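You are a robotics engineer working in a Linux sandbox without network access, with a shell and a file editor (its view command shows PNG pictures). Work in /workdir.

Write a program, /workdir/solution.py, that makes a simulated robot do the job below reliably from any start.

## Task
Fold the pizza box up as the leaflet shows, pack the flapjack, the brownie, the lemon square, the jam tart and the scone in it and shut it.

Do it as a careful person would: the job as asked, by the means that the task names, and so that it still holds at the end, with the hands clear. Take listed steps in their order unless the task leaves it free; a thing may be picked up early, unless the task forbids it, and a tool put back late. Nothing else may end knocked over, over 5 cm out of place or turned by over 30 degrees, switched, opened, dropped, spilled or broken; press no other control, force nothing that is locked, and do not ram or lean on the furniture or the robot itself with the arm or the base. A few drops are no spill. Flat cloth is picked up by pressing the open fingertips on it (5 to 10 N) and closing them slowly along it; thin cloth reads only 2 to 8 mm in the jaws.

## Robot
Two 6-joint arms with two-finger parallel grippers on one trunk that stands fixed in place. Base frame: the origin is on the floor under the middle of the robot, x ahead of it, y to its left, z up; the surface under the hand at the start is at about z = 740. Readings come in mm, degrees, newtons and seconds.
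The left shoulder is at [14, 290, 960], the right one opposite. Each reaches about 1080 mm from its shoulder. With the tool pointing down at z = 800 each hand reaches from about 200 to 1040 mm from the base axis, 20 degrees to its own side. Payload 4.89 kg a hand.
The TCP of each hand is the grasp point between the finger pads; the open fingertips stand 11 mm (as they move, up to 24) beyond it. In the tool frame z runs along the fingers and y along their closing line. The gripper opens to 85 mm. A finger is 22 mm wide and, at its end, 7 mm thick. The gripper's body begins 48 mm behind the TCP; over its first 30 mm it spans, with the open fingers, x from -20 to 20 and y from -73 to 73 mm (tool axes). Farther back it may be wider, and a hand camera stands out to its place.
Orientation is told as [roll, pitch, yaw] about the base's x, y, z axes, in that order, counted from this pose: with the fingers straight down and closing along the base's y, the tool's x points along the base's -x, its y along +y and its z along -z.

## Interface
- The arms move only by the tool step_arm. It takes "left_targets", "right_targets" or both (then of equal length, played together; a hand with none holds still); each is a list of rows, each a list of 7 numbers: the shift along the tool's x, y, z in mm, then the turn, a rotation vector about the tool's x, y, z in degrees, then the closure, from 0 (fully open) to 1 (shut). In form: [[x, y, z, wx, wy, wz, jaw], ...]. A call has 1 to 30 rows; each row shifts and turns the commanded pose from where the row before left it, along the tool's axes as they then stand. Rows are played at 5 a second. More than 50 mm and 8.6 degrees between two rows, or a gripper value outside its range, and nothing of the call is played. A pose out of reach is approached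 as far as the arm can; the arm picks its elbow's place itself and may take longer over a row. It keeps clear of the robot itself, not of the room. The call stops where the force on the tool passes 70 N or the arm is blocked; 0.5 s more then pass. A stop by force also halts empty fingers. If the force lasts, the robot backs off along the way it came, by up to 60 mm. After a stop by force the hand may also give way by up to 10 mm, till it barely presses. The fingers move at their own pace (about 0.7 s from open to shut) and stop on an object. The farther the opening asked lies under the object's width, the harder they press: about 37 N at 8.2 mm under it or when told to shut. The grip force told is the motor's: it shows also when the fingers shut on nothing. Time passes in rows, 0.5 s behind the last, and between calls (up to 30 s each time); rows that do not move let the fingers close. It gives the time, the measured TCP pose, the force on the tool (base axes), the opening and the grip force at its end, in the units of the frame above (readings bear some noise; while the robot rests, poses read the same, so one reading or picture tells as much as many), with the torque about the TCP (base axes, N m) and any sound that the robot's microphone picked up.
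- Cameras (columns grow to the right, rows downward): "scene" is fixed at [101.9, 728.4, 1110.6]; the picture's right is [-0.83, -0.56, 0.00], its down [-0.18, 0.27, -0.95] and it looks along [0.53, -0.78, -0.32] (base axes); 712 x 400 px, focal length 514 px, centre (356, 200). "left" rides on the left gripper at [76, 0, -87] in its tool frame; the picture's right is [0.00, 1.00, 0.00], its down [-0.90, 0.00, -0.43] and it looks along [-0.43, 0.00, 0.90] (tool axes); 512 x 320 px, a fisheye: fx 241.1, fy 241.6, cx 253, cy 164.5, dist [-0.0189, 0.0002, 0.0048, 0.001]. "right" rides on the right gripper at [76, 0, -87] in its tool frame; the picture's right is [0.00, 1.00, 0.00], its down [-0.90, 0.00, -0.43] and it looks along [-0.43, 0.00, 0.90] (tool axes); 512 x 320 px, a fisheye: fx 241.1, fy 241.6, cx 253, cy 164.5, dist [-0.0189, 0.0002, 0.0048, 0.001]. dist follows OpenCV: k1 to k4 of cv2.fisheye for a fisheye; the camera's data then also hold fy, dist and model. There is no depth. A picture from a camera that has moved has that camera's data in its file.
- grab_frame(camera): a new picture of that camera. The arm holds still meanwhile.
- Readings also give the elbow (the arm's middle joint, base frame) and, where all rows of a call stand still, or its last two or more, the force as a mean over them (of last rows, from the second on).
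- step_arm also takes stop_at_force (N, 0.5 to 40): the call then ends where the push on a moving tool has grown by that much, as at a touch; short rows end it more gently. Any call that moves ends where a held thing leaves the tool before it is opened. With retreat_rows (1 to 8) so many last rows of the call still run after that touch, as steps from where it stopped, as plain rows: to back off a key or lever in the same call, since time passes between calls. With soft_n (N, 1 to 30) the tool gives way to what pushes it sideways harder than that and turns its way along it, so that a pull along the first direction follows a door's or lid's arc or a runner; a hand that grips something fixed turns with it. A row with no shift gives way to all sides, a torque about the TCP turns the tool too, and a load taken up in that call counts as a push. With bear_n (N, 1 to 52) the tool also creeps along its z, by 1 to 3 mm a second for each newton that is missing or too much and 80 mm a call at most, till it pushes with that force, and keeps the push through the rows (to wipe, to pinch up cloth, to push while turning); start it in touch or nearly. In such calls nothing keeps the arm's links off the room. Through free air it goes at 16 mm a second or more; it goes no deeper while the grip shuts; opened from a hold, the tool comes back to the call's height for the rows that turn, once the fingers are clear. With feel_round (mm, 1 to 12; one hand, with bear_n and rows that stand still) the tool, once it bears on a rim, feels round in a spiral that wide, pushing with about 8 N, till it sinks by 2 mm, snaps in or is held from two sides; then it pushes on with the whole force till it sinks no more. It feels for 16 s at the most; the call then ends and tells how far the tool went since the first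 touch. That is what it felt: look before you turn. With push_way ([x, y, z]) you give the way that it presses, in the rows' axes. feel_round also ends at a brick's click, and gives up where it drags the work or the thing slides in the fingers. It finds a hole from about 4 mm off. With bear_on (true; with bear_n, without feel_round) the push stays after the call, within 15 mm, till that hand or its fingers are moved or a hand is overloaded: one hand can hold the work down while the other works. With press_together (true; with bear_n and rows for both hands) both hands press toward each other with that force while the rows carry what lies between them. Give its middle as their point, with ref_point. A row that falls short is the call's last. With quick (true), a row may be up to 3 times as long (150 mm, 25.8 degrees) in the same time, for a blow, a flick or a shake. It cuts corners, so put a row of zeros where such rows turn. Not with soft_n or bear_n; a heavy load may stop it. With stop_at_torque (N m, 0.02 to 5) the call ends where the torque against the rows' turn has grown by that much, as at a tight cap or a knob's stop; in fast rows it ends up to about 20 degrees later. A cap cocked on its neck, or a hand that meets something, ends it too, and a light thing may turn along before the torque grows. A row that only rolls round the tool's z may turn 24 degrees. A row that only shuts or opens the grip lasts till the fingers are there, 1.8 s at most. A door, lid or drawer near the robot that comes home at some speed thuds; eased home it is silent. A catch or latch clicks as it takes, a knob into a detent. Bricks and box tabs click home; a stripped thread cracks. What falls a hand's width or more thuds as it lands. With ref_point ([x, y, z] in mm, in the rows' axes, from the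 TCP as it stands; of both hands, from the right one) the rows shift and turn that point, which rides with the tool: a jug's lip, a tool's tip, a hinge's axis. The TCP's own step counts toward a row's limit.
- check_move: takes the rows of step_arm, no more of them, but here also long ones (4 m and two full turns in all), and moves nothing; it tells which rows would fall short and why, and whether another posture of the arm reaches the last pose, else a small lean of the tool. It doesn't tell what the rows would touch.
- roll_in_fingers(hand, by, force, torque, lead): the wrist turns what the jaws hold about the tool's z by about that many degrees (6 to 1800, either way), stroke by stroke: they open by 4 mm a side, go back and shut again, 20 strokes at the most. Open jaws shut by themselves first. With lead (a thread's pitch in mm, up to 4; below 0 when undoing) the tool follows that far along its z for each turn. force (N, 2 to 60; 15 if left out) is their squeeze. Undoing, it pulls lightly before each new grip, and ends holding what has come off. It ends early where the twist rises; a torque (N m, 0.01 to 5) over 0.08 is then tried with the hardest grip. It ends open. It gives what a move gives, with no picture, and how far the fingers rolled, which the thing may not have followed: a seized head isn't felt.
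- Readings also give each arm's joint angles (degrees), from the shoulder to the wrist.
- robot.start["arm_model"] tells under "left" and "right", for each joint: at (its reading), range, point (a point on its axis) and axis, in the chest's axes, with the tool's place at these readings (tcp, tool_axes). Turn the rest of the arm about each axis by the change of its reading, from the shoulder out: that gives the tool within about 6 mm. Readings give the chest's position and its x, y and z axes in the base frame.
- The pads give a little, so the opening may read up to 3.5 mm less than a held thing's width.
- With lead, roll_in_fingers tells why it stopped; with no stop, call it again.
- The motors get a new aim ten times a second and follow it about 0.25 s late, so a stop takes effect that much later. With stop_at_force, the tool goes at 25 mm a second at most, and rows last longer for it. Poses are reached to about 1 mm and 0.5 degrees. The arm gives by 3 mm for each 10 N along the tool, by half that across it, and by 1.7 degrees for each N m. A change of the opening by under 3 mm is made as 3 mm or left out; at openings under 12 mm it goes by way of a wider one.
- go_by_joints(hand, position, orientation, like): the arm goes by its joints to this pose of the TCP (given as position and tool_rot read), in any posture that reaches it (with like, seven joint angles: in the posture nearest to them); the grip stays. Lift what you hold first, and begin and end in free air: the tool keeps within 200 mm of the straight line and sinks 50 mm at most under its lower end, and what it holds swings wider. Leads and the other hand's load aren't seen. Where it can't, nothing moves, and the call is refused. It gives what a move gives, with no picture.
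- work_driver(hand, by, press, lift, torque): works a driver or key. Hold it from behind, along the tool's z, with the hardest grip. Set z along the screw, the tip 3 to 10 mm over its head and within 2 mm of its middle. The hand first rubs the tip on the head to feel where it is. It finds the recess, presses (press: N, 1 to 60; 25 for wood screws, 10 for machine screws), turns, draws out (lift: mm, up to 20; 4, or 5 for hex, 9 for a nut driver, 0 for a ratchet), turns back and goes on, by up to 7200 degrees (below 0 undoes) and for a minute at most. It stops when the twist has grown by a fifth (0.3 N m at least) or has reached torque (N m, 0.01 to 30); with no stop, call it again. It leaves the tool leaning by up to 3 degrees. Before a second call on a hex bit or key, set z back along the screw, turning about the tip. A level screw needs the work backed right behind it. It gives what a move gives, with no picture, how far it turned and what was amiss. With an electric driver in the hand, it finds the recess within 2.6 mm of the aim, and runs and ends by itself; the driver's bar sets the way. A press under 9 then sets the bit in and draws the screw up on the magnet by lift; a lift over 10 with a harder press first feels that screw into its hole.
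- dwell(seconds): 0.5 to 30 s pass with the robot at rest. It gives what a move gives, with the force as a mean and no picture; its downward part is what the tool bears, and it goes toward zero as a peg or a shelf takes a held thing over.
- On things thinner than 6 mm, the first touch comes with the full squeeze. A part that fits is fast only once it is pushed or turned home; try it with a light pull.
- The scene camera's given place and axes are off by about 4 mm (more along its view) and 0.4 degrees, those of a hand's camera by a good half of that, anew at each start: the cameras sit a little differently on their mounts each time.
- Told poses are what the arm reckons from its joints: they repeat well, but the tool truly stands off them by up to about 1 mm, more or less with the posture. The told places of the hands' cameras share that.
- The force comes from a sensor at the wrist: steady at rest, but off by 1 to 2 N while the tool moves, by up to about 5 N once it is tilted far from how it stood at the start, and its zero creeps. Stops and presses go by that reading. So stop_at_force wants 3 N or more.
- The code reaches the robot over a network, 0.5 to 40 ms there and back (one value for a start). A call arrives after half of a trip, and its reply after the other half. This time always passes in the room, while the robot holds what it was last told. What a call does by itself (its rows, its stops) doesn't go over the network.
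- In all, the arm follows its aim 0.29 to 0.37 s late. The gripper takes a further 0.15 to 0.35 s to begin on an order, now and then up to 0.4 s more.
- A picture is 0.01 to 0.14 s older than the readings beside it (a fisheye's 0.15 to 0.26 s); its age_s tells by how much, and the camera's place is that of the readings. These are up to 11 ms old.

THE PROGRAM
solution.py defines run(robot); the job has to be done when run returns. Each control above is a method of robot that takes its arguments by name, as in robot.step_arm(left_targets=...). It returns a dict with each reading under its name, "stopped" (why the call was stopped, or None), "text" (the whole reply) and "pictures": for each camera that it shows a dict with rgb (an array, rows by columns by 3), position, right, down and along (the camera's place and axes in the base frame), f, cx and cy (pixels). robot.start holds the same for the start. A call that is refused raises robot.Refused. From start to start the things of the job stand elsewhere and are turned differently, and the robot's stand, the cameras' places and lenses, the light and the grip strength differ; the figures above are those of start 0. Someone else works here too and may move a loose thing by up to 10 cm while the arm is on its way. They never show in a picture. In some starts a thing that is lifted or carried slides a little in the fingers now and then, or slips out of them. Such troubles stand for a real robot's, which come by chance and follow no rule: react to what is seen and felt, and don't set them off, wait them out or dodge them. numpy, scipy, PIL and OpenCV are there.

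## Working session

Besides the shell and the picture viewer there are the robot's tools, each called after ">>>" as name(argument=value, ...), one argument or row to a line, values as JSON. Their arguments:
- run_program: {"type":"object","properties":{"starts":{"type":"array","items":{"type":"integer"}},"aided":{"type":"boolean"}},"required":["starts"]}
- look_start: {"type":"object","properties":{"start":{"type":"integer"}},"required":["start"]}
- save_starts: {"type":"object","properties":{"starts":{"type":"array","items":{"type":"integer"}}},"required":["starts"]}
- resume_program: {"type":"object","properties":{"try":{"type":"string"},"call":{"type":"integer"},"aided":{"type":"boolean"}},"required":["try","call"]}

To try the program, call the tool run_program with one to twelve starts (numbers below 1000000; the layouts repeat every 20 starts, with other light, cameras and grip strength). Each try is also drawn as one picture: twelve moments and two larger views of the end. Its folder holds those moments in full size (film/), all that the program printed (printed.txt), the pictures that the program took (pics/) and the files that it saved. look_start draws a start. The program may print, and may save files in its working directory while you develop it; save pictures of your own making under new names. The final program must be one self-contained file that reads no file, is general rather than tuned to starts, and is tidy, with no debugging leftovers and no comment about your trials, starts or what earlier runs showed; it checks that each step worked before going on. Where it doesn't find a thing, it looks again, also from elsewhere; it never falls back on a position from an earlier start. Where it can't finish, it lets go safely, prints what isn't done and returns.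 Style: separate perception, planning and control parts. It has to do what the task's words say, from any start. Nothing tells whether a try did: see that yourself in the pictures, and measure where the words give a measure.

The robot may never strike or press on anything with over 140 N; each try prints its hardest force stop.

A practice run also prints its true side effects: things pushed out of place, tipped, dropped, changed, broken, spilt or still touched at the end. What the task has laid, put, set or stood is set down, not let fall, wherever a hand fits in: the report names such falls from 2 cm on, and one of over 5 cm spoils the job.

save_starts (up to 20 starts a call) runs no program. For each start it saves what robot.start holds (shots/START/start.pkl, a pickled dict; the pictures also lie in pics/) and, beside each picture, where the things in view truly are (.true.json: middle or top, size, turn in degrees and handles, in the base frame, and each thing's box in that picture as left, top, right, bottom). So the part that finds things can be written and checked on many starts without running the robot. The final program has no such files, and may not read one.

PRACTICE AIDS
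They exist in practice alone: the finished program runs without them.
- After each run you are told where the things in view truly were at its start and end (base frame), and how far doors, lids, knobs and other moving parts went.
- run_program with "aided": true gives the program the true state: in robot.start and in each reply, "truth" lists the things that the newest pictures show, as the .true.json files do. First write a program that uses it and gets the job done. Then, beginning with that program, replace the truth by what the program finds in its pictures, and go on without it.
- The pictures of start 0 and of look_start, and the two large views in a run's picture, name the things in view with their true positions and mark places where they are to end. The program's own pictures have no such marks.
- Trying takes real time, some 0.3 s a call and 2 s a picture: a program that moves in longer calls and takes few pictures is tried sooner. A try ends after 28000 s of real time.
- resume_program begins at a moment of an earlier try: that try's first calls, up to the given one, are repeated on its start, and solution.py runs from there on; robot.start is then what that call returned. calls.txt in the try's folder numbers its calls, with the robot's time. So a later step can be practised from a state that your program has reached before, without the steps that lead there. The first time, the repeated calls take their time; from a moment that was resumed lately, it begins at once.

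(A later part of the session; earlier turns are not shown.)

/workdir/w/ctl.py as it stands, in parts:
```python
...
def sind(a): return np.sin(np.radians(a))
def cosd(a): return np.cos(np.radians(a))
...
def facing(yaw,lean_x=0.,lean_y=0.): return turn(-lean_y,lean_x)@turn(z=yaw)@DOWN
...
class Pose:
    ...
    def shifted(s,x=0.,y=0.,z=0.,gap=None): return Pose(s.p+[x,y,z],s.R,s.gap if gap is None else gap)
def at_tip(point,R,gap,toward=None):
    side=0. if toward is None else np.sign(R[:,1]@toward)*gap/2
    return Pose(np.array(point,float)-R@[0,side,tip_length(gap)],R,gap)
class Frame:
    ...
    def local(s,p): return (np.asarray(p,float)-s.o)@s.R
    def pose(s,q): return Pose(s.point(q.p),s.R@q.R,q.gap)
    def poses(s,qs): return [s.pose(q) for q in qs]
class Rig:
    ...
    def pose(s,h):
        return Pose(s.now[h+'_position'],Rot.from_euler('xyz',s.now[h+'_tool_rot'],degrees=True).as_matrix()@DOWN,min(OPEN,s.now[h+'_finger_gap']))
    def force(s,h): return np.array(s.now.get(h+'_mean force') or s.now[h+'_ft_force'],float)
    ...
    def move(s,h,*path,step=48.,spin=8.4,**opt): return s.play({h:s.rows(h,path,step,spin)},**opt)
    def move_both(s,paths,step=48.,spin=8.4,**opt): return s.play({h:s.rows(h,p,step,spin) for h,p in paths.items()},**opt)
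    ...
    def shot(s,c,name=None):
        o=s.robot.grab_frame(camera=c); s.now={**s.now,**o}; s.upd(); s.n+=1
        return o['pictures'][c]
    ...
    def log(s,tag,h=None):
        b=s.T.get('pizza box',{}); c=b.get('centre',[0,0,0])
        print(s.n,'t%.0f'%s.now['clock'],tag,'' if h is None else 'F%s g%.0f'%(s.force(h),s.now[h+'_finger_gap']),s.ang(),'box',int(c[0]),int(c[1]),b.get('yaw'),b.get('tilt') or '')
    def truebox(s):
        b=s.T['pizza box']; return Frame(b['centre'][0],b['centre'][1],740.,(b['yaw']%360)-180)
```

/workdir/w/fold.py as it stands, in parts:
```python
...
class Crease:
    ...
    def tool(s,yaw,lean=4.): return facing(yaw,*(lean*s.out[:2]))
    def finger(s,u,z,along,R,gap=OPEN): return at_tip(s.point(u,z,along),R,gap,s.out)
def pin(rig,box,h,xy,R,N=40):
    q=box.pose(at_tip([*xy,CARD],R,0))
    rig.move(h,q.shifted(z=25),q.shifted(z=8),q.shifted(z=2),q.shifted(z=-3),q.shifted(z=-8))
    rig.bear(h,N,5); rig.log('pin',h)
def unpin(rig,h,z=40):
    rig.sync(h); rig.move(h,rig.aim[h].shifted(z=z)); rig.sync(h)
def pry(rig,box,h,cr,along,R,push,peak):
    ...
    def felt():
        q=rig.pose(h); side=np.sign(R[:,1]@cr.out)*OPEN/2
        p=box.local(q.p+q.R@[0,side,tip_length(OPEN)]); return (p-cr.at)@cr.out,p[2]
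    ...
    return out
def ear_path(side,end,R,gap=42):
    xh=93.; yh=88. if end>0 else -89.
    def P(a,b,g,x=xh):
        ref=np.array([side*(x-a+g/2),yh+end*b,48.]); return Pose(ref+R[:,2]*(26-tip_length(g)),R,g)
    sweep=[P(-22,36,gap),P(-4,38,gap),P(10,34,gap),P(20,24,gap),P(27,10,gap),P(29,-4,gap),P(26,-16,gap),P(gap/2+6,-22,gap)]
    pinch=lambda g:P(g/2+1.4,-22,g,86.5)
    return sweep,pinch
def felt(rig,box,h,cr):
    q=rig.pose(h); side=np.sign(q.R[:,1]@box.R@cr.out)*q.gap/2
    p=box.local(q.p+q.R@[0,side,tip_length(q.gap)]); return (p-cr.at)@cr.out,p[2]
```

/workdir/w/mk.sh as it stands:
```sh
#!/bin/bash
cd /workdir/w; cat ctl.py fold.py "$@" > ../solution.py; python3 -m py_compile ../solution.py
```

>>> run_program(
  starts=[14],
  aided=true,
)

```text
start 14: the program ran to its end; ended at 88 s after 44 calls; force stops 0; side effects: bake box is still touched; picture: runs/024_start14/film.png
truly, at the start (base frame, mm): pizza box middle [445.0, 200.0, 741.0], turned -180.0 degrees; flapjack middle [381.0, -394.0, 753.0], turned 111.0 degrees; pizza box inside top [445.0, 198.0, 743.0], turned -180.0 degrees; brownie middle [395.0, -324.0, 754.0], turned 117.0 degrees; lemon square middle [463.0, -345.0, 754.0], turned 123.0 degrees; jam tart middle [478.0, -276.0, 753.0], turned 129.0 degrees; scone middle [546.0, -296.0, 754.0], turned 135.0 degrees; box leaflet middle [730.0, 49.0, 873.0], turned -89.0 degrees; pizza box left back ear middle [555.0, 85.0, 741.0], turned to 0.0 degrees (shut 90.0, open 0.0); pizza box left side middle [556.0, 200.0, 741.0], turned to 0.0 degrees (shut 90.0, open 0.0); pizza box back wall middle [445.0, 84.0, 741.0], turned to -0.0 degrees (shut 90.0, open 0.0); pizza box left lid wing middle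 [546.0, -30.0, 741.0], turned to 0.0 degrees (shut 90.0, open 0.0); cake tray middle [450.0, -322.0, 746.0], turned -59.0 degrees; pizza box lid middle [445.0, -26.0, 741.0], turned to 0.0 degrees (shut 90.0, open 0.0); pizza box left front ear middle [555.0, 317.0, 741.0], turned to -0.0 degrees (shut 90.0, open 0.0); pizza box right back ear middle [335.0, 85.0, 741.0], turned to 0.0 degrees (shut 90.0, open 0.0)
truly, at the end (base frame, mm): pizza box middle [469.0, 176.0, 741.0], turned -166.0 degrees; flapjack middle [381.0, -394.0, 753.0], turned 111.0 degrees; pizza box inside top [469.0, 174.0, 743.0], turned -166.0 degrees; brownie middle [395.0, -324.0, 754.0], turned 117.0 degrees; lemon square middle [463.0, -345.0, 754.0], turned 123.0 degrees; jam tart middle [478.0, -276.0, 753.0], turned 129.0 degrees; scone middle [546.0, -296.0, 754.0], turned 135.0 degrees; pizza box right front ear middle [351.0, 268.0, 765.0], turned to 0.0 degrees (shut 90.0, open 0.0); pizza box left side middle [560.0, 198.0, 765.0], turned to 74.0 degrees (shut 90.0, open 0.0); pizza box front wall middle [442.0, 288.0, 742.0], turned to 0.3 degrees (shut 90.0, open 0.0); pizza box left front ear middle [532.0, 312.0, 764.0], turned to -0.8 degrees (shut 90.0, open 0.0); pizza box wall top middle [435.0, 315.0, 742.0], turned to 0.0 degrees (shut 90.0, open 0.0); pizza box right side middle [379.0, 154.0, 765.0], turned to 75.0 degrees (shut 90.0, open 0.0); pizza box inner wall middle [429.0, 341.0, 742.0], turned to 0.9 degrees (shut 90.0, open 0.0); pizza box back wall middle [496.0, 63.0, 742.0], turned to 0.0 degrees (shut 90.0, open 0.0); pizza box left back ear middle [587.0, 86.0, 764.0], turned to -0.8 degrees (shut 90.0, open 0.0)
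truly, parts that move: pizza box left back ear turns from 90 (shut) to 0 (open) degrees: 0 at the start, -14.6 to 0 on the way, -0.8 at the end; pizza box left side turns from 90 (shut) to 0 (open) degrees: 0 at the start, 0 to 141.6 on the way, 74 at the end; pizza box back wall turns from 90 (shut) to 0 (open) degrees: -0 at the start, -0 to 0.3 on the way, 0 at the end; pizza box left lid wing turns from 90 (shut) to 0 (open) degrees: 0 at the start, 0 to 0 on the way, 0 at the end; pizza box lid turns from 90 (shut) to 0 (open) degrees: 0 at the start, 0 to 0 on the way, 0 at the end; pizza box left front ear turns from 90 (shut) to 0 (open) degrees: -0 at the start, -14.6 to -0 on the way, -0.8 at the end; pizza box right back ear turns from 90 (shut) to 0 (open) degrees: 0 at the start, -18.7 to 0 on the way, -4.7 at the end; pizza box right side turns from 90 (shut) to 0 (open) degrees: 0 at the start, 0 to 143.2 on the way, 75 at the end
== far side
3 t7 pin F[-4.3 -1.6 37. ] g0  box 445 200 -180.0 
6 t13 in u=47.0 z=1.0 F[19.3  1.1 -0.1] g86 FAR=2 box 445 200 -180.0 
7 t14 up u=46.0 z=6.8 F[16.4  0.3 -0.7] g86 FAR=9 box 445 200 -180.0 
8 t16 pry u=43.1 z=16.4 F[18.8  0.7  1. ] g86 FAR=21 box 445 200 -180.0 
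9 t17 pry u=35.3 z=29.6 F[12.8  0.4  4.1] g86 FAR=39 box 445 200 -180.0 
10 t18 rest  FAR=14 box 445 200 -180.0 
11 t20 sweep F[ 6.3  0.1 -1.6] g85 FAR=39 box 445 200 -180.0 
12 t25 peak -28.7 22.9 F[ 4.3  0.1 12. ] g86 LBE=-15 LFE=-15 FAR=142 box 445 200 -180.0 
13 t26 rest  FAR=74 box 445 200 -180.0 
== near side
17 t35 pin F[-7.3 -3.9 39.4] g0 FAR=74 box 445 200 -180.0 
20 t39 in u=45.9 z=-0.5 F[-13.8   0.3   3.4] g86 FAR=74 box 447 200 -180.0 
21 t41 up u=44.8 z=3.1 F[-11.4   0.9  -0.7] g86 FAR=74 NEAR=5 box 447 200 -179.0 
22 t42 pry u=41.2 z=11.3 F[-17.3  -0.9  -1. ] g86 FAR=74 NEAR=15 box 449 200 -179.0 
23 t44 pry u=34.5 z=26.1 F[-17.7  -2.1   5.6] g86 FAR=74 NEAR=34 box 449 200 -179.0 
24 t45 rest  FAR=74 NEAR=11 box 449 200 -179.0 
25 t47 sweep F[-8.8 -0.7 -0.3] g86 FAR=74 NEAR=38 box 449 200 -179.0 
26 t51 peak -29.9 22.5 F[-6.  -2.1 12.4] g86 FAR=74 RBE=-19 RFE=-19 NEAR=143 box 449 201 -179.0 
27 t54 rest  FAR=74 RBE=-5 RFE=-5 NEAR=75 box 449 201 -179.0 
== near front ear
31 t61 pin F[-6.  -0.9 26.5] g0 FAR=74 RBE=-5 RFE=-5? NEAR=75 box 449 201 -179.0 
33 t68 ear F[-4.6 10.4 10.6] g44 FAR=74 RBE=-5? RFE=-13 NEAR=78 box 450 201 -179.0 
34 t69 ear F[-1.6 15.1 15.2] g45 FAR=74 RBE=-5? RFE=-5 NEAR=91 box 452 199 -178.0 
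35 t70 ear F[ 1.6 17.4 16.1] g44 FAR=74 RBE=-5? RFE=12 NEAR=99 box 455 197 -175.0 
36 t71 ear F[-6.5 25.6 15.1] g44 FAR=74 RBE=-5? RFE=12 NEAR=102 box 460 190 -172.0 
37 t72 ear F[-7.9 27.4 15.7] g43 FAR=74 RBE=-5? RFE=12 NEAR=103 box 466 182 -168.0 
38 t73 ear F[-8.8 31.7 18.3] g43 FAR=74 RBE=-5? RFE=12 NEAR=99 box 469 176 -166.0 
39 t74 ear F[-11.3  36.9  21.2] g42 FAR=74 RBE=-5? RFE=13 NEAR=99 box 469 175 -166.0 
40 t75 pinch F[ 1.1 12.5 15.2] g29 FAR=74 RBE=-5? RFE=7 NEAR=93 box 469 175 -166.0 
41 t81 pinch F[ 0.7 10.8 15.2] g29 FAR=74 RBE=-5? RFE=7 NEAR=93 box 469 175 -166.0 
42 t86 pinch F[ 0.4 10.7 15.3] g29 FAR=74 RBE=-5? RFE=7 NEAR=93 box 469 175 -166.0 
43 t88 rest  FAR=74 RBE=-5? NEAR=75 box 469 176 -166.0
```

```bash
cd /workdir/w && python3 - <<'EOF'
s=open('fold.py').read()
i=s.index('def ear_path'); j=s.index('def felt(rig')
s=s[:i]+'''def ear_path(side,end,R,gap=44,z=27.):
    """inner finger's tip round the ear's crease; a inward of it, b along the flat ear"""
    yh=88. if end>0 else -89.; inward=-side*X
    def P(a,b,g=gap,x=96.):
        tip=np.array([side*(x-a),yh+end*b,z]); return at_tip(tip,R,g,inward)
    lead=18*R[0,2]/R[2,2]*-side
    sweep=[P(-27-2*lead,36),P(-6-lead,38),P(8-lead,35),P(19-lead,24),P(27-lead,10),P(30-lead,-4),P(28,-16),P(26,-22)]
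    pinch=lambda g:P(g/2+1.4,-22,g,86.5-z*R[0,2]/R[2,2]*-side)
    return sweep,pinch
'''+s[j:]
open('fold.py','w').write(s)
EOF
cat > e2.py <<'EOF'
def stage(t): print('==',t)
def run(robot):
    rig=Rig(robot)
    try: work(rig)
    except Trouble as e: print('TROUBLE',e); rig.log('end')
def ear(rig,h,side,end,R):
    box=rig.truebox(); sw,pinch=ear_path(side,end,R); sw=box.poses(sw)
    rig.move(h,sw[0].shifted(z=50),sw[0]); f0=rig.force(h); rig.log('start',h)
    for q in sw[1:]: rig.move(h,q,step=10); rig.log('ear',h)
    for g in (25,14,8): rig.move(h,box.pose(pinch(g)),box.pose(pinch(g))); rig.log('pinch',h)
    rig.move(h,box.pose(pinch(8)).shifted(gap=50),box.pose(pinch(8)).shifted(gap=50),box.pose(pinch(8)).shifted(z=55,gap=50)); rig.log('rest')
def work(rig):
    box=rig.truebox(); rig.aim['left'].gap=0; rig.aim['right'].gap=OPEN
    RH=facing(0,0,-40)
    unpin(rig,'left',80)
    rig.move_both({'left':[box.pose(at_tip([120,124,90],facing(-90),44))],'right':[box.pose(at_tip([0,-15,70],RH,0))]})
    pin(rig,box,'right',(0,-15),RH)
    stage('far front ear'); ear(rig,'left',1,1,facing(-90))
    stage('near front ear'); ear(rig,'left',-1,1,facing(-90,20))
    rig.shot('scene')
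EOF
./mk.sh e2.py; python3 fake.py 0 1 2 3 4 9 17 18 19
```

```text
time 31
start | 
far front ear | 
near front ear | radius -11 left s9
```

>>> resume_program(
  try="024_start14",
  call=27,
  aided=true,
)

```text
start 14: the program ran to its end; ended at 93 s after 29 calls; force stops 0; side effects: bake box is still touched; picture: runs/025_start14/film.png
truly, at the start (base frame, mm): pizza box middle [445.0, 200.0, 741.0], turned -180.0 degrees; flapjack middle [381.0, -394.0, 753.0], turned 111.0 degrees; pizza box inside top [445.0, 198.0, 743.0], turned -180.0 degrees; brownie middle [395.0, -324.0, 754.0], turned 117.0 degrees; lemon square middle [463.0, -345.0, 754.0], turned 123.0 degrees; jam tart middle [478.0, -276.0, 753.0], turned 129.0 degrees; scone middle [546.0, -296.0, 754.0], turned 135.0 degrees; box leaflet middle [730.0, 49.0, 873.0], turned -89.0 degrees; pizza box left back ear middle [555.0, 85.0, 741.0], turned to 0.0 degrees (shut 90.0, open 0.0); pizza box left side middle [556.0, 200.0, 741.0], turned to 0.0 degrees (shut 90.0, open 0.0); pizza box back wall middle [445.0, 84.0, 741.0], turned to -0.0 degrees (shut 90.0, open 0.0); pizza box left lid wing middle [546.0, -30.0, 741.0], turned to 0.0 degrees (shut 90.0, open 0.0); cake tray middle [450.0, -322.0, 746.0], turned -59.0 degrees; pizza box lid middle [445.0, -26.0, 741.0], turned to 0.0 degrees (shut 90.0, open 0.0); pizza box left front ear middle [555.0, 317.0, 741.0], turned to -0.0 degrees (shut 90.0, open 0.0); pizza box right back ear middle [335.0, 85.0, 741.0], turned to 0.0 degrees (shut 90.0, open 0.0)
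truly, at the end (base frame, mm): pizza box middle [450.0, 201.0, 741.0], turned -179.0 degrees; flapjack middle [381.0, -394.0, 753.0], turned 111.0 degrees; pizza box inside top [450.0, 199.0, 743.0], turned -179.0 degrees; brownie middle [395.0, -324.0, 754.0], turned 117.0 degrees; lemon square middle [463.0, -345.0, 754.0], turned 123.0 degrees; jam tart middle [478.0, -276.0, 753.0], turned 129.0 degrees; scone middle [546.0, -296.0, 754.0], turned 135.0 degrees; pizza box right front ear middle [382.0, 288.0, 774.0], turned to 89.9 degrees (shut 90.0, open 0.0); pizza box back wall middle [453.0, 85.0, 741.0], turned to 0.0 degrees (shut 90.0, open 0.0); pizza box right side middle [356.0, 199.0, 764.0], turned to 71.5 degrees (shut 90.0, open 0.0); pizza box left side middle [545.0, 203.0, 764.0], turned to 70.6 degrees (shut 90.0, open 0.0); pizza box left back ear middle [547.0, 88.0, 764.0], turned to -0.8 degrees (shut 90.0, open 0.0); pizza box right back ear middle [356.0, 84.0, 764.0], turned to -4.7 degrees (shut 90.0, open 0.0); pizza box front wall middle [448.0, 317.0, 742.0], turned to -0.0 degrees (shut 90.0, open 0.0); pizza box left front ear middle [516.0, 288.0, 774.0], turned to 94.7 degrees (shut 90.0, open 0.0); pizza box wall top middle [447.0, 344.0, 742.0], turned to 0.1 degrees (shut 90.0, open 0.0)
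truly, parts that move: pizza box left back ear turns from 90 (shut) to 0 (open) degrees: 0 at the start, -14.6 to 0 on the way, -0.8 at the end; pizza box left side turns from 90 (shut) to 0 (open) degrees: 0 at the start, 0 to 141.6 on the way, 70.6 at the end; pizza box back wall turns from 90 (shut) to 0 (open) degrees: -0 at the start, -0 to -0 on the way, 0 at the end; pizza box left lid wing turns from 90 (shut) to 0 (open) degrees: 0 at the start, 0 to 0 on the way, 0 at the end; pizza box lid turns from 90 (shut) to 0 (open) degrees: 0 at the start, 0 to 0 on the way, 0 at the end; pizza box left front ear turns from 90 (shut) to 0 (open) degrees: -0 at the start, -14.6 to 172 on the way, 94.7 at the end; pizza box right back ear turns from 90 (shut) to 0 (open) degrees: 0 at the start, -18.7 to 0 on the way, -4.7 at the end; pizza box right side turns from 90 (shut) to 0 (open) degrees: 0 at the start, 0 to 143.2 on the way, 71.5 at the end
4 t62 pin F[-5.6 -1.7 36.8] g0 FAR=74 RBE=-5 RFE=-5? NEAR=75 box 449 201 -179.0 
== far front ear
5 t63 start F[0.3 0.1 0.5] g44 FAR=74 RBE=-5 RFE=-5? NEAR=75 box 449 201 -179.0 
6 t65 ear F[1.3 0.  0.4] g44 LFE=10 FAR=83 RBE=-5 RFE=-5? NEAR=75 box 449 201 -179.0 
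7 t66 ear F[1.5 0.5 0.5] g44 LFE=25 FAR=90 RBE=-5 RFE=-5? NEAR=75 box 449 201 -179.0 
8 t67 ear F[ 1.   1.  -0.2] g44 LFE=56 FAR=89 RBE=-5 RFE=-5? NEAR=75 box 450 201 -179.0 
9 t68 ear F[0.6 1.8 0.6] g44 LFE=96 FAR=89 RBE=-5 RFE=-5? NEAR=75 box 450 201 -179.0 
10 t69 ear F[-0.3  1.6  0.4] g44 LFE=122 FAR=77 RBE=-5 RFE=-5? NEAR=75 box 450 201 -179.0 
11 t70 ear F[-0.8  1.3  0.1] g44 LFE=137 FAR=72 RBE=-5 RFE=-5? NEAR=75 box 450 201 -179.0 
12 t71 ear F[-1.   0.2  0.2] g44 LFE=144 FAR=70 RBE=-5 RFE=-5? NEAR=75 box 450 201 -179.0 
13 t72 pinch F[0.6 0.7 0.3] g25 LFE=151 FAR=78 RBE=-5 RFE=-5? NEAR=75 box 450 201 -179.0 
14 t74 pinch F[ 1.   0.1 -0.1] g13 LFE=166 FAR=85 RBE=-5 RFE=-5? NEAR=75 box 450 201 -179.0 
15 t75 pinch F[0.8 0.8 0.8] g8 LFE=172 FAR=89 RBE=-5 RFE=-5? NEAR=75 box 450 201 -179.0 
16 t77 rest  LFE=95 FAR=71 RBE=-5 RFE=-5? NEAR=75 box 450 201 -179.0 
== near front ear
17 t80 start F[0.  0.3 0.3] g44 LFE=95 FAR=71 RBE=-5 RFE=-5 NEAR=75 box 450 201 -179.0 
18 t81 ear F[-1.6  0.9  0.5] g44 LFE=95 FAR=71 RBE=-5 RFE=11 NEAR=86 box 450 201 -179.0 
19 t82 ear F[-1.9  1.3 -0.5] g44 LFE=95? FAR=71 RBE=-5 RFE=26 NEAR=93 box 450 201 -179.0 
20 t83 ear F[-7.   7.8  3.2] g44 LFE=95? FAR=71 RBE=-5 RFE=50 NEAR=93 box 450 201 -179.0 
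21 t84 ear F[-1.   3.5  0.3] g44 LFE=95? FAR=71 RBE=-5 RFE=93 NEAR=91 box 450 201 -179.0 
22 t85 ear F[-0.3  1.6  0.5] g44 LFE=95? FAR=71 RBE=-5 RFE=126 NEAR=76 box 450 201 -179.0 
23 t86 ear F[-0.5  1.5 -0.3] g44 LFE=95 FAR=71 RBE=-5 RFE=136 NEAR=74 box 450 201 -179.0 
24 t87 ear F[-0.2  1.5  0.1] g44 LFE=95 FAR=71 RBE=-5 RFE=142 NEAR=72 box 450 201 -179.0 
25 t88 pinch F[-8.7  3.4  7. ] g29 LFE=95? FAR=71 RBE=-5 RFE=145 NEAR=93 box 450 201 -179.0 
26 t89 pinch F[-12.8   1.6  17.5] g25 LFE=95 FAR=71 RBE=-5 RFE=150 NEAR=94 box 450 201 -179.0 
27 t90 pinch F[-13.5   1.7  20.6] g25 LFE=95 FAR=71 RBE=-5 RFE=150 NEAR=94 box 450 201 -179.0 
28 t94 rest  LFE=95 FAR=71 RBE=-5 RFE=90 NEAR=72 box 450 201 -179.0
```

```bash
cd /workdir/w
cat > e3.py <<'EOF'
def stage(t): print('==',t)
def run(robot):
    rig=Rig(robot)
    try: work(rig)
    except Trouble as e: print('TROUBLE',e); rig.log('end')
def roll_path(R,gap=42):
    F=lambda y,z,g=gap: at_tip([0,y,z],R,g,-Y)
    up=[]
    for a in range(18,91,8):
        up.append(F(91.5+102*cosd(a)+1.4*sind(a)+15,102*sind(a)-8-a/10))
    over=[]
    for a in range(105,181,15):
        d=np.array([cosd(a),sind(a)]); n=np.array([sind(a),-cosd(a)])
        v=min(np.array([(-3,0),(-6.5,0),(-13,6)]),key=lambda v:v@n+(v[0]!=-3)*1e-3)
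        c=np.array([91.5,48.9])+38*d+1.4*n-v
        over.append(F(*c))
    return up,over
def work(rig):
    box=rig.truebox(); rig.aim['right'].gap=0; rig.aim['left'].gap=50; h='left'
    stage('front')
    cr=Crease((0,91.5),Y,102); R=cr.tool(0)
    rig.move(h,box.pose(cr.finger(108,80,0,R)))
    pry(rig,box,h,cr,0,R,12,45); rig.log('rest')
    box=rig.truebox(); up,over=roll_path(facing(0)); up=box.poses(up); over=box.poses(over)
    rig.move(h,rig.aim[h].shifted(z=60),up[0].shifted(y=8,z=50),up[0].shifted(y=8))
    rig.move(h,*up[:5]); rig.log('up',h)
    rig.move(h,*up[5:]); rig.log('up',h)
    for q in over: rig.move(h,q); rig.log('over %s'%box.local(q.p),h)
    rig.shot('scene'); rig.shot('right'); rig.shot('left'); rig.log('seen')
    for z in (44,36,28,22):
        rig.move(h,box.pose(at_tip([0,53,z],facing(0),42,-Y)),step=5); rig.log('down %d'%z,h)
    rig.shot('scene'); rig.shot('right'); rig.shot('left'); rig.log('seen')
EOF
./mk.sh e3.py; python3 fake.py 0 1 4 9 17 18; cat ../runs/025_start14/calls.txt | tail -3
```

```text
time 23
front | 
54 90.4 s step_arm
55 93.5 s step_arm
56 93.5 s grab_frame
```

>>> resume_program(
  try="025_start14",
  call=55,
  aided=true,
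)

```text
start 14: the program ran to its end; ended at 120 s after 26 calls; force stops 0; side effects: bake box is still touched; picture: runs/026_start14/film.png
truly, at the start (base frame, mm): pizza box middle [445.0, 200.0, 741.0], turned -180.0 degrees; flapjack middle [381.0, -394.0, 753.0], turned 111.0 degrees; pizza box inside top [445.0, 198.0, 743.0], turned -180.0 degrees; brownie middle [395.0, -324.0, 754.0], turned 117.0 degrees; lemon square middle [463.0, -345.0, 754.0], turned 123.0 degrees; jam tart middle [478.0, -276.0, 753.0], turned 129.0 degrees; scone middle [546.0, -296.0, 754.0], turned 135.0 degrees; box leaflet middle [730.0, 49.0, 873.0], turned -89.0 degrees; pizza box left back ear middle [555.0, 85.0, 741.0], turned to 0.0 degrees (shut 90.0, open 0.0); pizza box left side middle [556.0, 200.0, 741.0], turned to 0.0 degrees (shut 90.0, open 0.0); pizza box back wall middle [445.0, 84.0, 741.0], turned to -0.0 degrees (shut 90.0, open 0.0); pizza box left lid wing middle [546.0, -30.0, 741.0], turned to 0.0 degrees (shut 90.0, open 0.0); cake tray middle [450.0, -322.0, 746.0], turned -59.0 degrees; pizza box lid middle [445.0, -26.0, 741.0], turned to 0.0 degrees (shut 90.0, open 0.0); pizza box left front ear middle [555.0, 317.0, 741.0], turned to -0.0 degrees (shut 90.0, open 0.0); pizza box right back ear middle [335.0, 85.0, 741.0], turned to 0.0 degrees (shut 90.0, open 0.0)
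truly, at the end (base frame, mm): pizza box middle [451.0, 201.0, 741.0], turned -179.0 degrees; flapjack middle [381.0, -394.0, 753.0], turned 111.0 degrees; pizza box inside top [451.0, 199.0, 743.0], turned -179.0 degrees; brownie middle [395.0, -324.0, 754.0], turned 117.0 degrees; lemon square middle [463.0, -345.0, 754.0], turned 123.0 degrees; jam tart middle [478.0, -276.0, 753.0], turned 129.0 degrees; scone middle [546.0, -296.0, 754.0], turned 135.0 degrees; pizza box front wall middle [448.0, 317.0, 742.0], turned to 0.6 degrees (shut 90.0, open 0.0); pizza box left front ear middle [516.0, 288.0, 774.0], turned to 94.6 degrees (shut 90.0, open 0.0); pizza box right front ear middle [382.0, 288.0, 774.0], turned to 89.1 degrees (shut 90.0, open 0.0); pizza box wall top middle [448.0, 344.0, 742.0], turned to -0.6 degrees (shut 90.0, open 0.0); pizza box back wall middle [453.0, 85.0, 742.0], turned to 0.0 degrees (shut 90.0, open 0.0); pizza box right side middle [356.0, 199.0, 764.0], turned to 71.5 degrees (shut 90.0, open 0.0); pizza box left side middle [545.0, 203.0, 764.0], turned to 70.6 degrees (shut 90.0, open 0.0); pizza box inner wall middle [447.0, 371.0, 742.0], turned to -0.7 degrees (shut 90.0, open 0.0); pizza box left back ear middle [548.0, 88.0, 764.0], turned to -0.8 degrees (shut 90.0, open 0.0)
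truly, parts that move: pizza box left back ear turns from 90 (shut) to 0 (open) degrees: 0 at the start, -0.8 to 0 on the way, -0.8 at the end; pizza box left side turns from 90 (shut) to 0 (open) degrees: 0 at the start, 0 to 89.7 on the way, 70.6 at the end; pizza box back wall turns from 90 (shut) to 0 (open) degrees: -0 at the start, -0 to -0 on the way, 0 at the end; pizza box left lid wing turns from 90 (shut) to 0 (open) degrees: 0 at the start, 0 to 0 on the way, 0 at the end; pizza box lid turns from 90 (shut) to 0 (open) degrees: 0 at the start, 0 to 0 on the way, 0 at the end; pizza box left front ear turns from 90 (shut) to 0 (open) degrees: -0 at the start, -0.9 to 172 on the way, 94.6 at the end; pizza box right back ear turns from 90 (shut) to 0 (open) degrees: 0 at the start, -4.7 to 0 on the way, -4.7 at the end; pizza box right side turns from 90 (shut) to 0 (open) degrees: 75 at the start, 71.5 to 94 on the way, 71.5 at the end
== front
3 t100 in u=100.5 z=-0.4 F[-1.  11.9  1.1] g86 LFE=95 FAR=71 RBE=-5? RFE=89 NEAR=72 box 450 201 -179.0 
4 t101 up u=99.9 z=4.8 F[-0.4 11.   0.4] g86 IW=2 LFE=95 FAR=71 RBE=-5? RFE=89 NEAR=72 WT=2 box 450 201 -179.0 
5 t102 pry u=92.5 z=33.9 F[-0.1  7.1  1.4] g86 FW=10 IW=10 LFE=95 FAR=71 RBE=-5? RFE=89 NEAR=72 WT=11 box 450 201 -179.0 
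6 t104 pry u=67.6 z=67.9 F[-0.1  0.2 -0.5] g85 LFE=95 FAR=71 RBE=-5? RFE=89 NEAR=72 box 450 201 -179.0 
7 t106 rest  LFE=95 FAR=71 RBE=-5? RFE=89 NEAR=72 box 450 201 -179.0 
9 t109 up F[0.1 0.5 0.1] g42 LFE=95 FAR=71 RBE=-5 RFE=89? NEAR=72 box 450 201 -179.0 
10 t111 up F[0.  0.1 0.6] g42 LFE=95 FAR=71 RBE=-5? RFE=89 NEAR=72 box 450 201 -179.0 
11 t112 over [ -0.  117.  102.4] F[0.  0.5 0.3] g42 LFE=95 FAR=71 RBE=-5? RFE=89 NEAR=72 box 450 201 -179.0 
12 t112 over [  0.  107.7  99. ] F[-0.1  0.1  0.2] g42 LFE=95 FAR=71 RBE=-5? RFE=89 NEAR=72 box 450 201 -179.0 
13 t113 over [-0.  99.6 93.2] F[-0.3  0.   0.2] g42 LFE=95 FAR=71 RBE=-5? RFE=89 NEAR=72 box 450 201 -179.0 
14 t114 over [-0.  86.8 91.6] F[ 0.1  0.5 -0.3] g42 LFE=95 FAR=71 RBE=-5? RFE=89 NEAR=72 box 450 201 -179.0 
15 t115 over [ 0.  82.7 82.6] F[0.  0.5 0.3] g42 LFE=95 FAR=71 RBE=-5? RFE=89 NEAR=72 box 450 201 -179.0 
16 t116 over [-0.  77.5 72.8] F[ 0.  -0.1  0.5] g42 LFE=95 FAR=71 RBE=-5? RFE=89 NEAR=72 box 450 201 -179.0 
19 t116 seen  LFE=95 FAR=71 RBE=-5? RFE=89 NEAR=72 box 450 201 -179.0 
20 t117 down 44 F[-0.1  0.4  0.9] g42 LFE=95 FAR=71 RBE=-5? RFE=89 NEAR=72 box 450 201 -179.0 
21 t118 down 36 F[-0.2 -0.1  0.8] g42 LFE=95 FAR=71 RBE=-5? RFE=89 NEAR=72 box 451 201 -179.0 
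22 t119 down 28 F[0.1 0.  0.7] g42 LFE=95 FAR=71 RBE=-5? RFE=89 NEAR=72 box 451 201 -179.0 
23 t120 down 22 F[-0.1 -0.4  0.1] g42 LFE=95 FAR=71 RBE=-5? RFE=89 NEAR=72 box 451 201 -179.0 
26 t120 seen  LFE=95 FAR=71 RBE=-5? RFE=89 NEAR=72 box 451 201 -179.0
```

```bash
cd /workdir/w
python3 - <<'EOF'
s=open('e3.py').read()
i=s.index('def roll_path'); j=s.index('def work')
s=s[:i]+'''def roll_path(R,gap=42):
    F=lambda y,z,g=gap: at_tip([0,y,z],R,g,-Y)
    e=lambda a: np.array([cosd(a),sind(a)])
    out=[]
    for wall,curl in [(0,20),(2,32)]+[(a,40) for a in range(8,90,9)]+[(90,52),(90,64),(90,77),(90,90)]:
        a=wall+curl; root=np.array([91.5,1.4])+47.5*e(wall)+7*e(wall+curl/2)+1.4*e(a-90)
        edge=root+47.5*e(a)
        if a<105:
            z=max(2,edge[1]-13); out.append(F(edge[0]+15.5,z))
        else:
            v=min(np.array([(-3,-.01),(-6.5,0),(-13,6)]),key=lambda v:v@e(a-90)); out.append(F(*(root+32*e(a)-v)))
    return out
'''+s[j:]
s=s.replace("cr=Crease((0,91.5),Y,102)","cr=Crease((0,142.5),Y,51)").replace("cr.finger(108,80,0,R)","cr.finger(57,80,0,R)").replace("pry(rig,box,h,cr,0,R,12,45)","pry(rig,box,h,cr,0,R,18,60)")
i=s.index("    box=rig.truebox(); up,over"); j=s.index("    rig.shot('scene')")
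s=s[:i]+'''    if rig.T['inner wall']['now']+rig.T['wall top']['now']<8: return
    box=rig.truebox(); P=box.poses(roll_path(facing(0)))
    rig.move(h,rig.aim[h].shifted(z=40),P[0].shifted(y=6,z=40),P[0].shifted(y=6))
    for i in range(0,10,2): rig.move(h,*P[i:i+2]); rig.log('up',h)
    for q in P[10:]: rig.move(h,q); rig.log('over %s'%box.local(q.p),h)
'''+s[j:]
open('e3.py','w').write(s)
EOF
./mk.sh e3.py; python3 fake.py 14
```

```text
Traceback (most recent call last):
  File "/workdir/w/fake.py", line 42, in <module>
    with contextlib.redirect_stdout(io.StringIO()): ns['run'](f)
                                                    ~~~~~~~~~^^^
  File "<string>", line 124, in run
  File "<string>", line 144, in work
KeyError: 'inner wall'
```

>>> resume_program(
  try="025_start14",
  call=55,
  aided=true,
)

```text
start 14: the program ran to its end; ended at 122 s after 29 calls; force stops 0; side effects: bake box is still touched; picture: runs/027_start14/film.png
truly, at the start (base frame, mm): pizza box middle [445.0, 200.0, 741.0], turned -180.0 degrees; flapjack middle [381.0, -394.0, 753.0], turned 111.0 degrees; pizza box inside top [445.0, 198.0, 743.0], turned -180.0 degrees; brownie middle [395.0, -324.0, 754.0], turned 117.0 degrees; lemon square middle [463.0, -345.0, 754.0], turned 123.0 degrees; jam tart middle [478.0, -276.0, 753.0], turned 129.0 degrees; scone middle [546.0, -296.0, 754.0], turned 135.0 degrees; box leaflet middle [730.0, 49.0, 873.0], turned -89.0 degrees; pizza box left back ear middle [555.0, 85.0, 741.0], turned to 0.0 degrees (shut 90.0, open 0.0); pizza box left side middle [556.0, 200.0, 741.0], turned to 0.0 degrees (shut 90.0, open 0.0); pizza box back wall middle [445.0, 84.0, 741.0], turned to -0.0 degrees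 (shut 90.0, open 0.0); pizza box left lid wing middle [546.0, -30.0, 741.0], turned to 0.0 degrees (shut 90.0, open 0.0); cake tray middle [450.0, -322.0, 746.0], turned -59.0 degrees; pizza box lid middle [445.0, -26.0, 741.0], turned to 0.0 degrees (shut 90.0, open 0.0); pizza box left front ear middle [555.0, 317.0, 741.0], turned to -0.0 degrees (shut 90.0, open 0.0); pizza box right back ear middle [335.0, 85.0, 741.0], turned to 0.0 degrees (shut 90.0, open 0.0)
truly, at the end (base frame, mm): pizza box middle [451.0, 201.0, 741.0], turned -179.0 degrees; flapjack middle [381.0, -394.0, 753.0], turned 111.0 degrees; pizza box inside top [451.0, 199.0, 743.0], turned -179.0 degrees; brownie middle [395.0, -324.0, 754.0], turned 117.0 degrees; lemon square middle [463.0, -345.0, 754.0], turned 123.0 degrees; jam tart middle [478.0, -276.0, 753.0], turned 129.0 degrees; scone middle [546.0, -296.0, 754.0], turned 135.0 degrees; pizza box front wall middle [448.0, 316.0, 742.0], turned to 0.1 degrees (shut 90.0, open 0.0); pizza box left front ear middle [516.0, 288.0, 774.0], turned to 94.6 degrees (shut 90.0, open 0.0); pizza box right front ear middle [382.0, 288.0, 774.0], turned to 89.1 degrees (shut 90.0, open 0.0); pizza box wall top middle [448.0, 344.0, 742.0], turned to -0.6 degrees (shut 90.0, open 0.0); pizza box back wall middle [453.0, 85.0, 741.0], turned to 0.0 degrees (shut 90.0, open 0.0); pizza box right side middle [356.0, 199.0, 764.0], turned to 71.5 degrees (shut 90.0, open 0.0); pizza box left side middle [545.0, 202.0, 764.0], turned to 70.6 degrees (shut 90.0, open 0.0); pizza box inner wall middle [447.0, 369.0, 750.0], turned to 20.8 degrees (shut 90.0, open 0.0); pizza box left back ear middle [548.0, 87.0, 764.0], turned to -0.8 degrees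 (shut 90.0, open 0.0)
truly, parts that move: pizza box left back ear turns from 90 (shut) to 0 (open) degrees: 0 at the start, -0.8 to 0 on the way, -0.8 at the end; pizza box left side turns from 90 (shut) to 0 (open) degrees: 0 at the start, 0 to 70.6 on the way, 70.6 at the end; pizza box back wall turns from 90 (shut) to 0 (open) degrees: -0 at the start, -0 to -0 on the way, 0 at the end; pizza box left lid wing turns from 90 (shut) to 0 (open) degrees: 0 at the start, 0 to 0 on the way, 0 at the end; pizza box lid turns from 90 (shut) to 0 (open) degrees: 0 at the start, 0 to 0 on the way, 0 at the end; pizza box left front ear turns from 90 (shut) to 0 (open) degrees: -0 at the start, -0 to 94.7 on the way, 94.6 at the end; pizza box right back ear turns from 90 (shut) to 0 (open) degrees: 0 at the start, -4.7 to 0 on the way, -4.7 at the end; pizza box right front ear turns from 90 (shut) to 0 (open) degrees: 89.9 at the start, 89.1 to 89.9 on the way, 89.1 at the end
== front
3 t100 in u=49.2 z=-0.4 F[-1.1 20.1  0.3] g86 LFE=95 FAR=71 RBE=-5 RFE=89 NEAR=72 box 450 201 -179.0 
4 t101 up u=48.2 z=5.7 F[-1.  16.8  1.2] g86 IW=4 LFE=95 FAR=71 RBE=-5 RFE=89 NEAR=72 WT=4 box 450 201 -179.0 
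5 t102 pry u=45.4 z=17.3 F[-1.2 16.4  3.2] g86 IW=11 LFE=95 FAR=71 RBE=-5 RFE=89 NEAR=72 WT=10 box 450 201 -179.0 
6 t105 pry u=24.7 z=41.0 F[-0.8  9.2  9. ] g86 IW=50 LFE=95 FAR=71 RBE=-5 RFE=89 NEAR=72 WT=11 box 450 200 -179.0 
7 t106 rest  IW=21 LFE=95 FAR=71 RBE=-5 RFE=89 NEAR=72 box 450 200 -179.0 
9 t109 up F[0.  0.  0.2] g42 IW=21 LFE=95 FAR=71 RBE=-5 RFE=89 NEAR=72 box 451 200 -179.0 
10 t110 up F[0.1 0.2 0.1] g42 IW=21 LFE=95 FAR=71 RBE=-5 RFE=89 NEAR=72 box 451 200 -179.0 
11 t111 up F[ 0.1  0.1 -0.2] g42 IW=21 LFE=95 FAR=71 RBE=-5 RFE=89 NEAR=72 box 451 200 -179.0 
12 t112 up F[-0.2  0.7  0. ] g42 IW=21 LFE=95 FAR=71 RBE=-5 RFE=89 NEAR=72 box 451 200 -179.0 
13 t113 up F[0.  0.5 0.3] g42 IW=21 LFE=95 FAR=71 RBE=-5 RFE=89 NEAR=72 box 451 200 -179.0 
14 t114 over [ -0.  117.7 100. ] F[ 0.1  0.3 -0.3] g42 IW=21 LFE=95 FAR=71 RBE=-5 RFE=89 NEAR=72 box 451 201 -179.0 
15 t115 over [ -0.  105.   97.7] F[0.2 0.9 0.2] g42 IW=21 LFE=95 FAR=71 RBE=-5 RFE=89 NEAR=72 box 451 201 -179.0 
16 t116 over [-0.  91.6 98.5] F[-0.1  0.1  0.1] g42 IW=21 LFE=95 FAR=71 RBE=-5 RFE=89 NEAR=72 box 451 201 -179.0 
17 t116 over [ 0.  87.1 92.6] F[0.4 0.3 0.5] g42 IW=21 LFE=95 FAR=71 RBE=-5 RFE=89 NEAR=72 box 451 201 -179.0 
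18 t117 over [ 0.  83.8 85.4] F[0.  0.  0.2] g42 IW=21 LFE=95 FAR=71 RBE=-5 RFE=89 NEAR=72 box 451 201 -179.0 
19 t118 over [-0.  78.6 77.7] F[0.6 0.9 0.6] g42 IW=21 LFE=95 FAR=71 RBE=-5 RFE=89 NEAR=72 box 451 201 -179.0 
22 t118 seen  IW=21 LFE=95 FAR=71 RBE=-5? RFE=89 NEAR=72 box 451 201 -179.0 
23 t119 down 44 F[-0.2  0.1  0.9] g42 IW=21 LFE=95 FAR=71 RBE=-5? RFE=89 NEAR=72 box 451 201 -179.0 
24 t120 down 36 F[-0.2 -0.3  0.6] g42 IW=21 LFE=95 FAR=71 RBE=-5? RFE=89 NEAR=72 box 451 201 -179.0 
25 t121 down 28 F[-0.1  0.1  0.5] g42 IW=21 LFE=95 FAR=71 RBE=-5? RFE=89 NEAR=72 box 451 201 -179.0 
26 t122 down 22 F[-0.4  0.   0.4] g42 IW=21 LFE=95 FAR=71 RBE=-5? RFE=89 NEAR=72 box 451 201 -179.0 
29 t122 seen  IW=21 LFE=95 FAR=71 RBE=-5? RFE=89 NEAR=72 box 451 201 -179.0
```

```bash
cd /workdir/w && python3 - <<'EOF'
s=open('e3.py').read()
s=s.replace("7*e(wall+curl/2)","7*e(wall+8)").replace("z=max(2,edge[1]-13); out.append(F(edge[0]+15.5,z))","z=max(2,edge[1]-15); out.append(F(edge[0]+np.interp(a,[50,100],[9,14]),z))")
s=s.replace("P[0].shifted(y=6,z=40),P[0].shifted(y=6)","P[0].shifted(y=12,z=40),P[0].shifted(y=12)")
i=s.index("    cr=Crease"); j=s.index("    box=rig.truebox(); P=")
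s=s[:i]+s[j:]
s=s.replace("rig.aim['left'].gap=50","rig.aim['left'].gap=OPEN")
open('e3.py','w').write(s)
EOF
./mk.sh e3.py; head -64 ../runs/027_start14/calls.txt | tail -10
```

```text
55 93.5 s step_arm
56 96.3 s step_arm
57 97.9 s step_arm
58 99.7 s step_arm
59 101.1 s step_arm
60 102.5 s step_arm
61 104.9 s step_arm
62 106.1 s step_arm
63 108.2 s step_arm
64 109.2 s step_arm
```

>>> resume_program(
  try="027_start14",
  call=62,
  aided=true,
)

```text
start 14: the program ran to its end; ended at 123 s after 22 calls; force stops 0; side effects: bake box is still touched; picture: runs/028_start14/film.png
truly, at the start (base frame, mm): pizza box middle [445.0, 200.0, 741.0], turned -180.0 degrees; flapjack middle [381.0, -394.0, 753.0], turned 111.0 degrees; pizza box inside top [445.0, 198.0, 743.0], turned -180.0 degrees; brownie middle [395.0, -324.0, 754.0], turned 117.0 degrees; lemon square middle [463.0, -345.0, 754.0], turned 123.0 degrees; jam tart middle [478.0, -276.0, 753.0], turned 129.0 degrees; scone middle [546.0, -296.0, 754.0], turned 135.0 degrees; box leaflet middle [730.0, 49.0, 873.0], turned -89.0 degrees; pizza box left back ear middle [555.0, 85.0, 741.0], turned to 0.0 degrees (shut 90.0, open 0.0); pizza box left side middle [556.0, 200.0, 741.0], turned to 0.0 degrees (shut 90.0, open 0.0); pizza box back wall middle [445.0, 84.0, 741.0], turned to -0.0 degrees (shut 90.0, open 0.0); pizza box left lid wing middle [546.0, -30.0, 741.0], turned to 0.0 degrees (shut 90.0, open 0.0); cake tray middle [450.0, -322.0, 746.0], turned -59.0 degrees; pizza box lid middle [445.0, -26.0, 741.0], turned to 0.0 degrees (shut 90.0, open 0.0); pizza box left front ear middle [555.0, 317.0, 741.0], turned to -0.0 degrees (shut 90.0, open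 0.0); pizza box right back ear middle [335.0, 85.0, 741.0], turned to 0.0 degrees (shut 90.0, open 0.0)
truly, at the end (base frame, mm): pizza box middle [451.0, 201.0, 741.0], turned -179.0 degrees; flapjack middle [381.0, -394.0, 753.0], turned 111.0 degrees; pizza box inside top [451.0, 199.0, 743.0], turned -179.0 degrees; brownie middle [395.0, -324.0, 754.0], turned 117.0 degrees; lemon square middle [463.0, -345.0, 754.0], turned 123.0 degrees; jam tart middle [478.0, -276.0, 753.0], turned 129.0 degrees; scone middle [546.0, -296.0, 754.0], turned 135.0 degrees; pizza box front wall middle [448.0, 316.0, 743.0], turned to 4.2 degrees (shut 90.0, open 0.0); pizza box left front ear middle [516.0, 288.0, 774.0], turned to 94.6 degrees (shut 90.0, open 0.0); pizza box right front ear middle [382.0, 288.0, 774.0], turned to 89.1 degrees (shut 90.0, open 0.0); pizza box wall top middle [448.0, 344.0, 745.0], turned to -0.5 degrees (shut 90.0, open 0.0); pizza box back wall middle [453.0, 85.0, 741.0], turned to 0.0 degrees (shut 90.0, open 0.0); pizza box inner wall middle [447.0, 368.0, 755.0], turned to 21.1 degrees (shut 90.0, open 0.0); pizza box right side middle [356.0, 199.0, 764.0], turned to 71.5 degrees (shut 90.0, open 0.0); pizza box left side middle [545.0, 202.0, 764.0], turned to 70.6 degrees (shut 90.0, open 0.0); pizza box left back ear middle [548.0, 87.0, 764.0], turned to -0.8 degrees (shut 90.0, open 0.0)
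truly, parts that move: pizza box left back ear turns from 90 (shut) to 0 (open) degrees: 0 at the start, -0.8 to 0 on the way, -0.8 at the end; pizza box left side turns from 90 (shut) to 0 (open) degrees: 0 at the start, 0 to 70.6 on the way, 70.6 at the end; pizza box back wall turns from 90 (shut) to 0 (open) degrees: -0 at the start, -0 to -0 on the way, 0 at the end; pizza box left lid wing turns from 90 (shut) to 0 (open) degrees: 0 at the start, 0 to 0 on the way, 0 at the end; pizza box lid turns from 90 (shut) to 0 (open) degrees: 0 at the start, 0 to 0 on the way, 0 at the end; pizza box left front ear turns from 90 (shut) to 0 (open) degrees: -0 at the start, -0 to 94.7 on the way, 94.6 at the end; pizza box right back ear turns from 90 (shut) to 0 (open) degrees: 0 at the start, -4.7 to 0 on the way, -4.7 at the end; pizza box right front ear turns from 90 (shut) to 0 (open) degrees: 89.9 at the start, 89.1 to 89.9 on the way, 89.1 at the end
== front
2 t109 up F[1.3 3.4 0.6] g42 IW=30 LFE=95 FAR=71 RBE=-5 RFE=89 NEAR=72 WT=4 box 451 200 -179.0 
3 t110 up F[ 0.   2.9 -0.1] g42 FW=13 IW=40 LFE=95 FAR=71 RBE=-5 RFE=89 NEAR=72 WT=9 box 451 200 -179.0 
4 t111 up F[ 0.   0.3 -0.1] g42 FW=4 IW=21 LFE=95 FAR=71 RBE=-5 RFE=89 NEAR=72 box 451 200 -179.0 
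5 t112 up F[ 0.   0.2 -0.4] g42 FW=4 IW=21 LFE=95 FAR=71 RBE=-5 RFE=89 NEAR=72 box 451 200 -179.0 
6 t113 up F[-0.1  0.2  0.2] g42 FW=4 IW=21 LFE=95 FAR=71 RBE=-5 RFE=89 NEAR=72 box 451 200 -179.0 
7 t114 over [ -0.  119.2 100.1] F[ 0.3  0.5 -0.3] g42 FW=4 IW=21 LFE=95 FAR=71 RBE=-5 RFE=89 NEAR=72 box 451 200 -179.0 
8 t115 over [ -0.  106.4  98.1] F[0.2 0.7 0.1] g42 FW=4 IW=21 LFE=95 FAR=71 RBE=-5 RFE=89 NEAR=72 box 451 200 -179.0 
9 t116 over [ 0.  93.7 99.1] F[-0.1  0.2  0.2] g42 FW=4 IW=21 LFE=95 FAR=71 RBE=-5 RFE=89 NEAR=72 box 451 201 -179.0 
10 t116 over [-0.  89.9 93.6] F[0.3 0.3 0.2] g42 FW=4 IW=21 LFE=95 FAR=71 RBE=-5 RFE=89 NEAR=72 box 451 201 -179.0 
11 t117 over [ 0.  87.2 86.9] F[-0.2 -0.1  0.2] g42 FW=4 IW=21 LFE=95 FAR=71 RBE=-5 RFE=89 NEAR=72 box 451 201 -179.0 
12 t118 over [-0.  82.5 79.7] F[0.4 0.9 0.6] g42 FW=4 IW=21 LFE=95 FAR=71 RBE=-5 RFE=89 NEAR=72 box 451 201 -179.0 
15 t118 seen  FW=4 IW=21 LFE=95 FAR=71 RBE=-5? RFE=89 NEAR=72 box 451 201 -179.0 
16 t120 down 44 F[-0.1  0.7  0.7] g42 FW=4 IW=21 LFE=95 FAR=71 RBE=-5? RFE=89 NEAR=72 box 451 201 -179.0 
17 t120 down 36 F[0.1 0.  0.4] g42 FW=4 IW=21 LFE=95 FAR=71 RBE=-5? RFE=89 NEAR=72 box 451 201 -179.0 
18 t122 down 28 F[-0.4 -0.1  0.7] g42 FW=4 IW=21 LFE=95 FAR=71 RBE=-5? RFE=89 NEAR=72 box 451 201 -179.0 
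19 t123 down 22 F[-0.1 -0.2  0.3] g42 FW=4 IW=21 LFE=95 FAR=71 RBE=-5? RFE=89 NEAR=72 box 451 201 -179.0 
22 t123 seen  FW=4 IW=21 LFE=95 FAR=71 RBE=-5? RFE=89 NEAR=72 box 451 201 -179.0
```

```bash
cd /workdir/w && python3 - <<'EOF'
s=open('e3.py').read()
i=s.index('def roll_path')
s=s[:i]+'''def raise_path():
    R=facing(0,0,30)
    return [at_tip([0,y,z],R,OPEN,Y) for y,z in [(190,5),(178,5),(173,12),(167,20),(161,29),(154,36),(145,41),(132,42),(118,42),(105,42),(94,42)]]
def roll_path(R,gap=42):
    F=lambda y,z,g=gap: at_tip([0,y,z],R,g,-Y)
    return [F(y,z) for y,z in [(172,68),(150,68),(130,70),(110,71),(95,72),(82,73),(72,70),(63,65),(57,58),(54,51),(53,44),(53,36),(53,28),(53,22)]]
def work(rig):
    box=rig.truebox(); rig.aim['right'].gap=0; rig.aim['left'].gap=OPEN; h='left'
    P=box.poses(raise_path())
    rig.move(h,P[0].shifted(y=6,z=8),P[0])
    for i in range(1,11,2): rig.move(h,*P[i:i+2],step=8); rig.log('up',h)
    rig.move(h,P[-3],P[-3].shifted(y=45,z=25),P[-3].shifted(y=70,z=70)); rig.log('rest')
    if rig.T['front wall']['now']<30: return
    P=box.poses(roll_path(facing(0)))
    rig.move(h,P[0].shifted(z=40),P[0].shifted(z=40),P[0])
    rig.move(h,*P[1:4],step=10); rig.log('over',h)
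    for q in P[4:]: rig.move(h,q,step=6); rig.log('over %s'%box.local(q.p)[1:],h)
    rig.shot('scene'); rig.shot('right'); rig.shot('left'); rig.log('seen')
'''
open('e3.py','w').write(s)
EOF
./mk.sh e3.py
```

```text
(no output)
```

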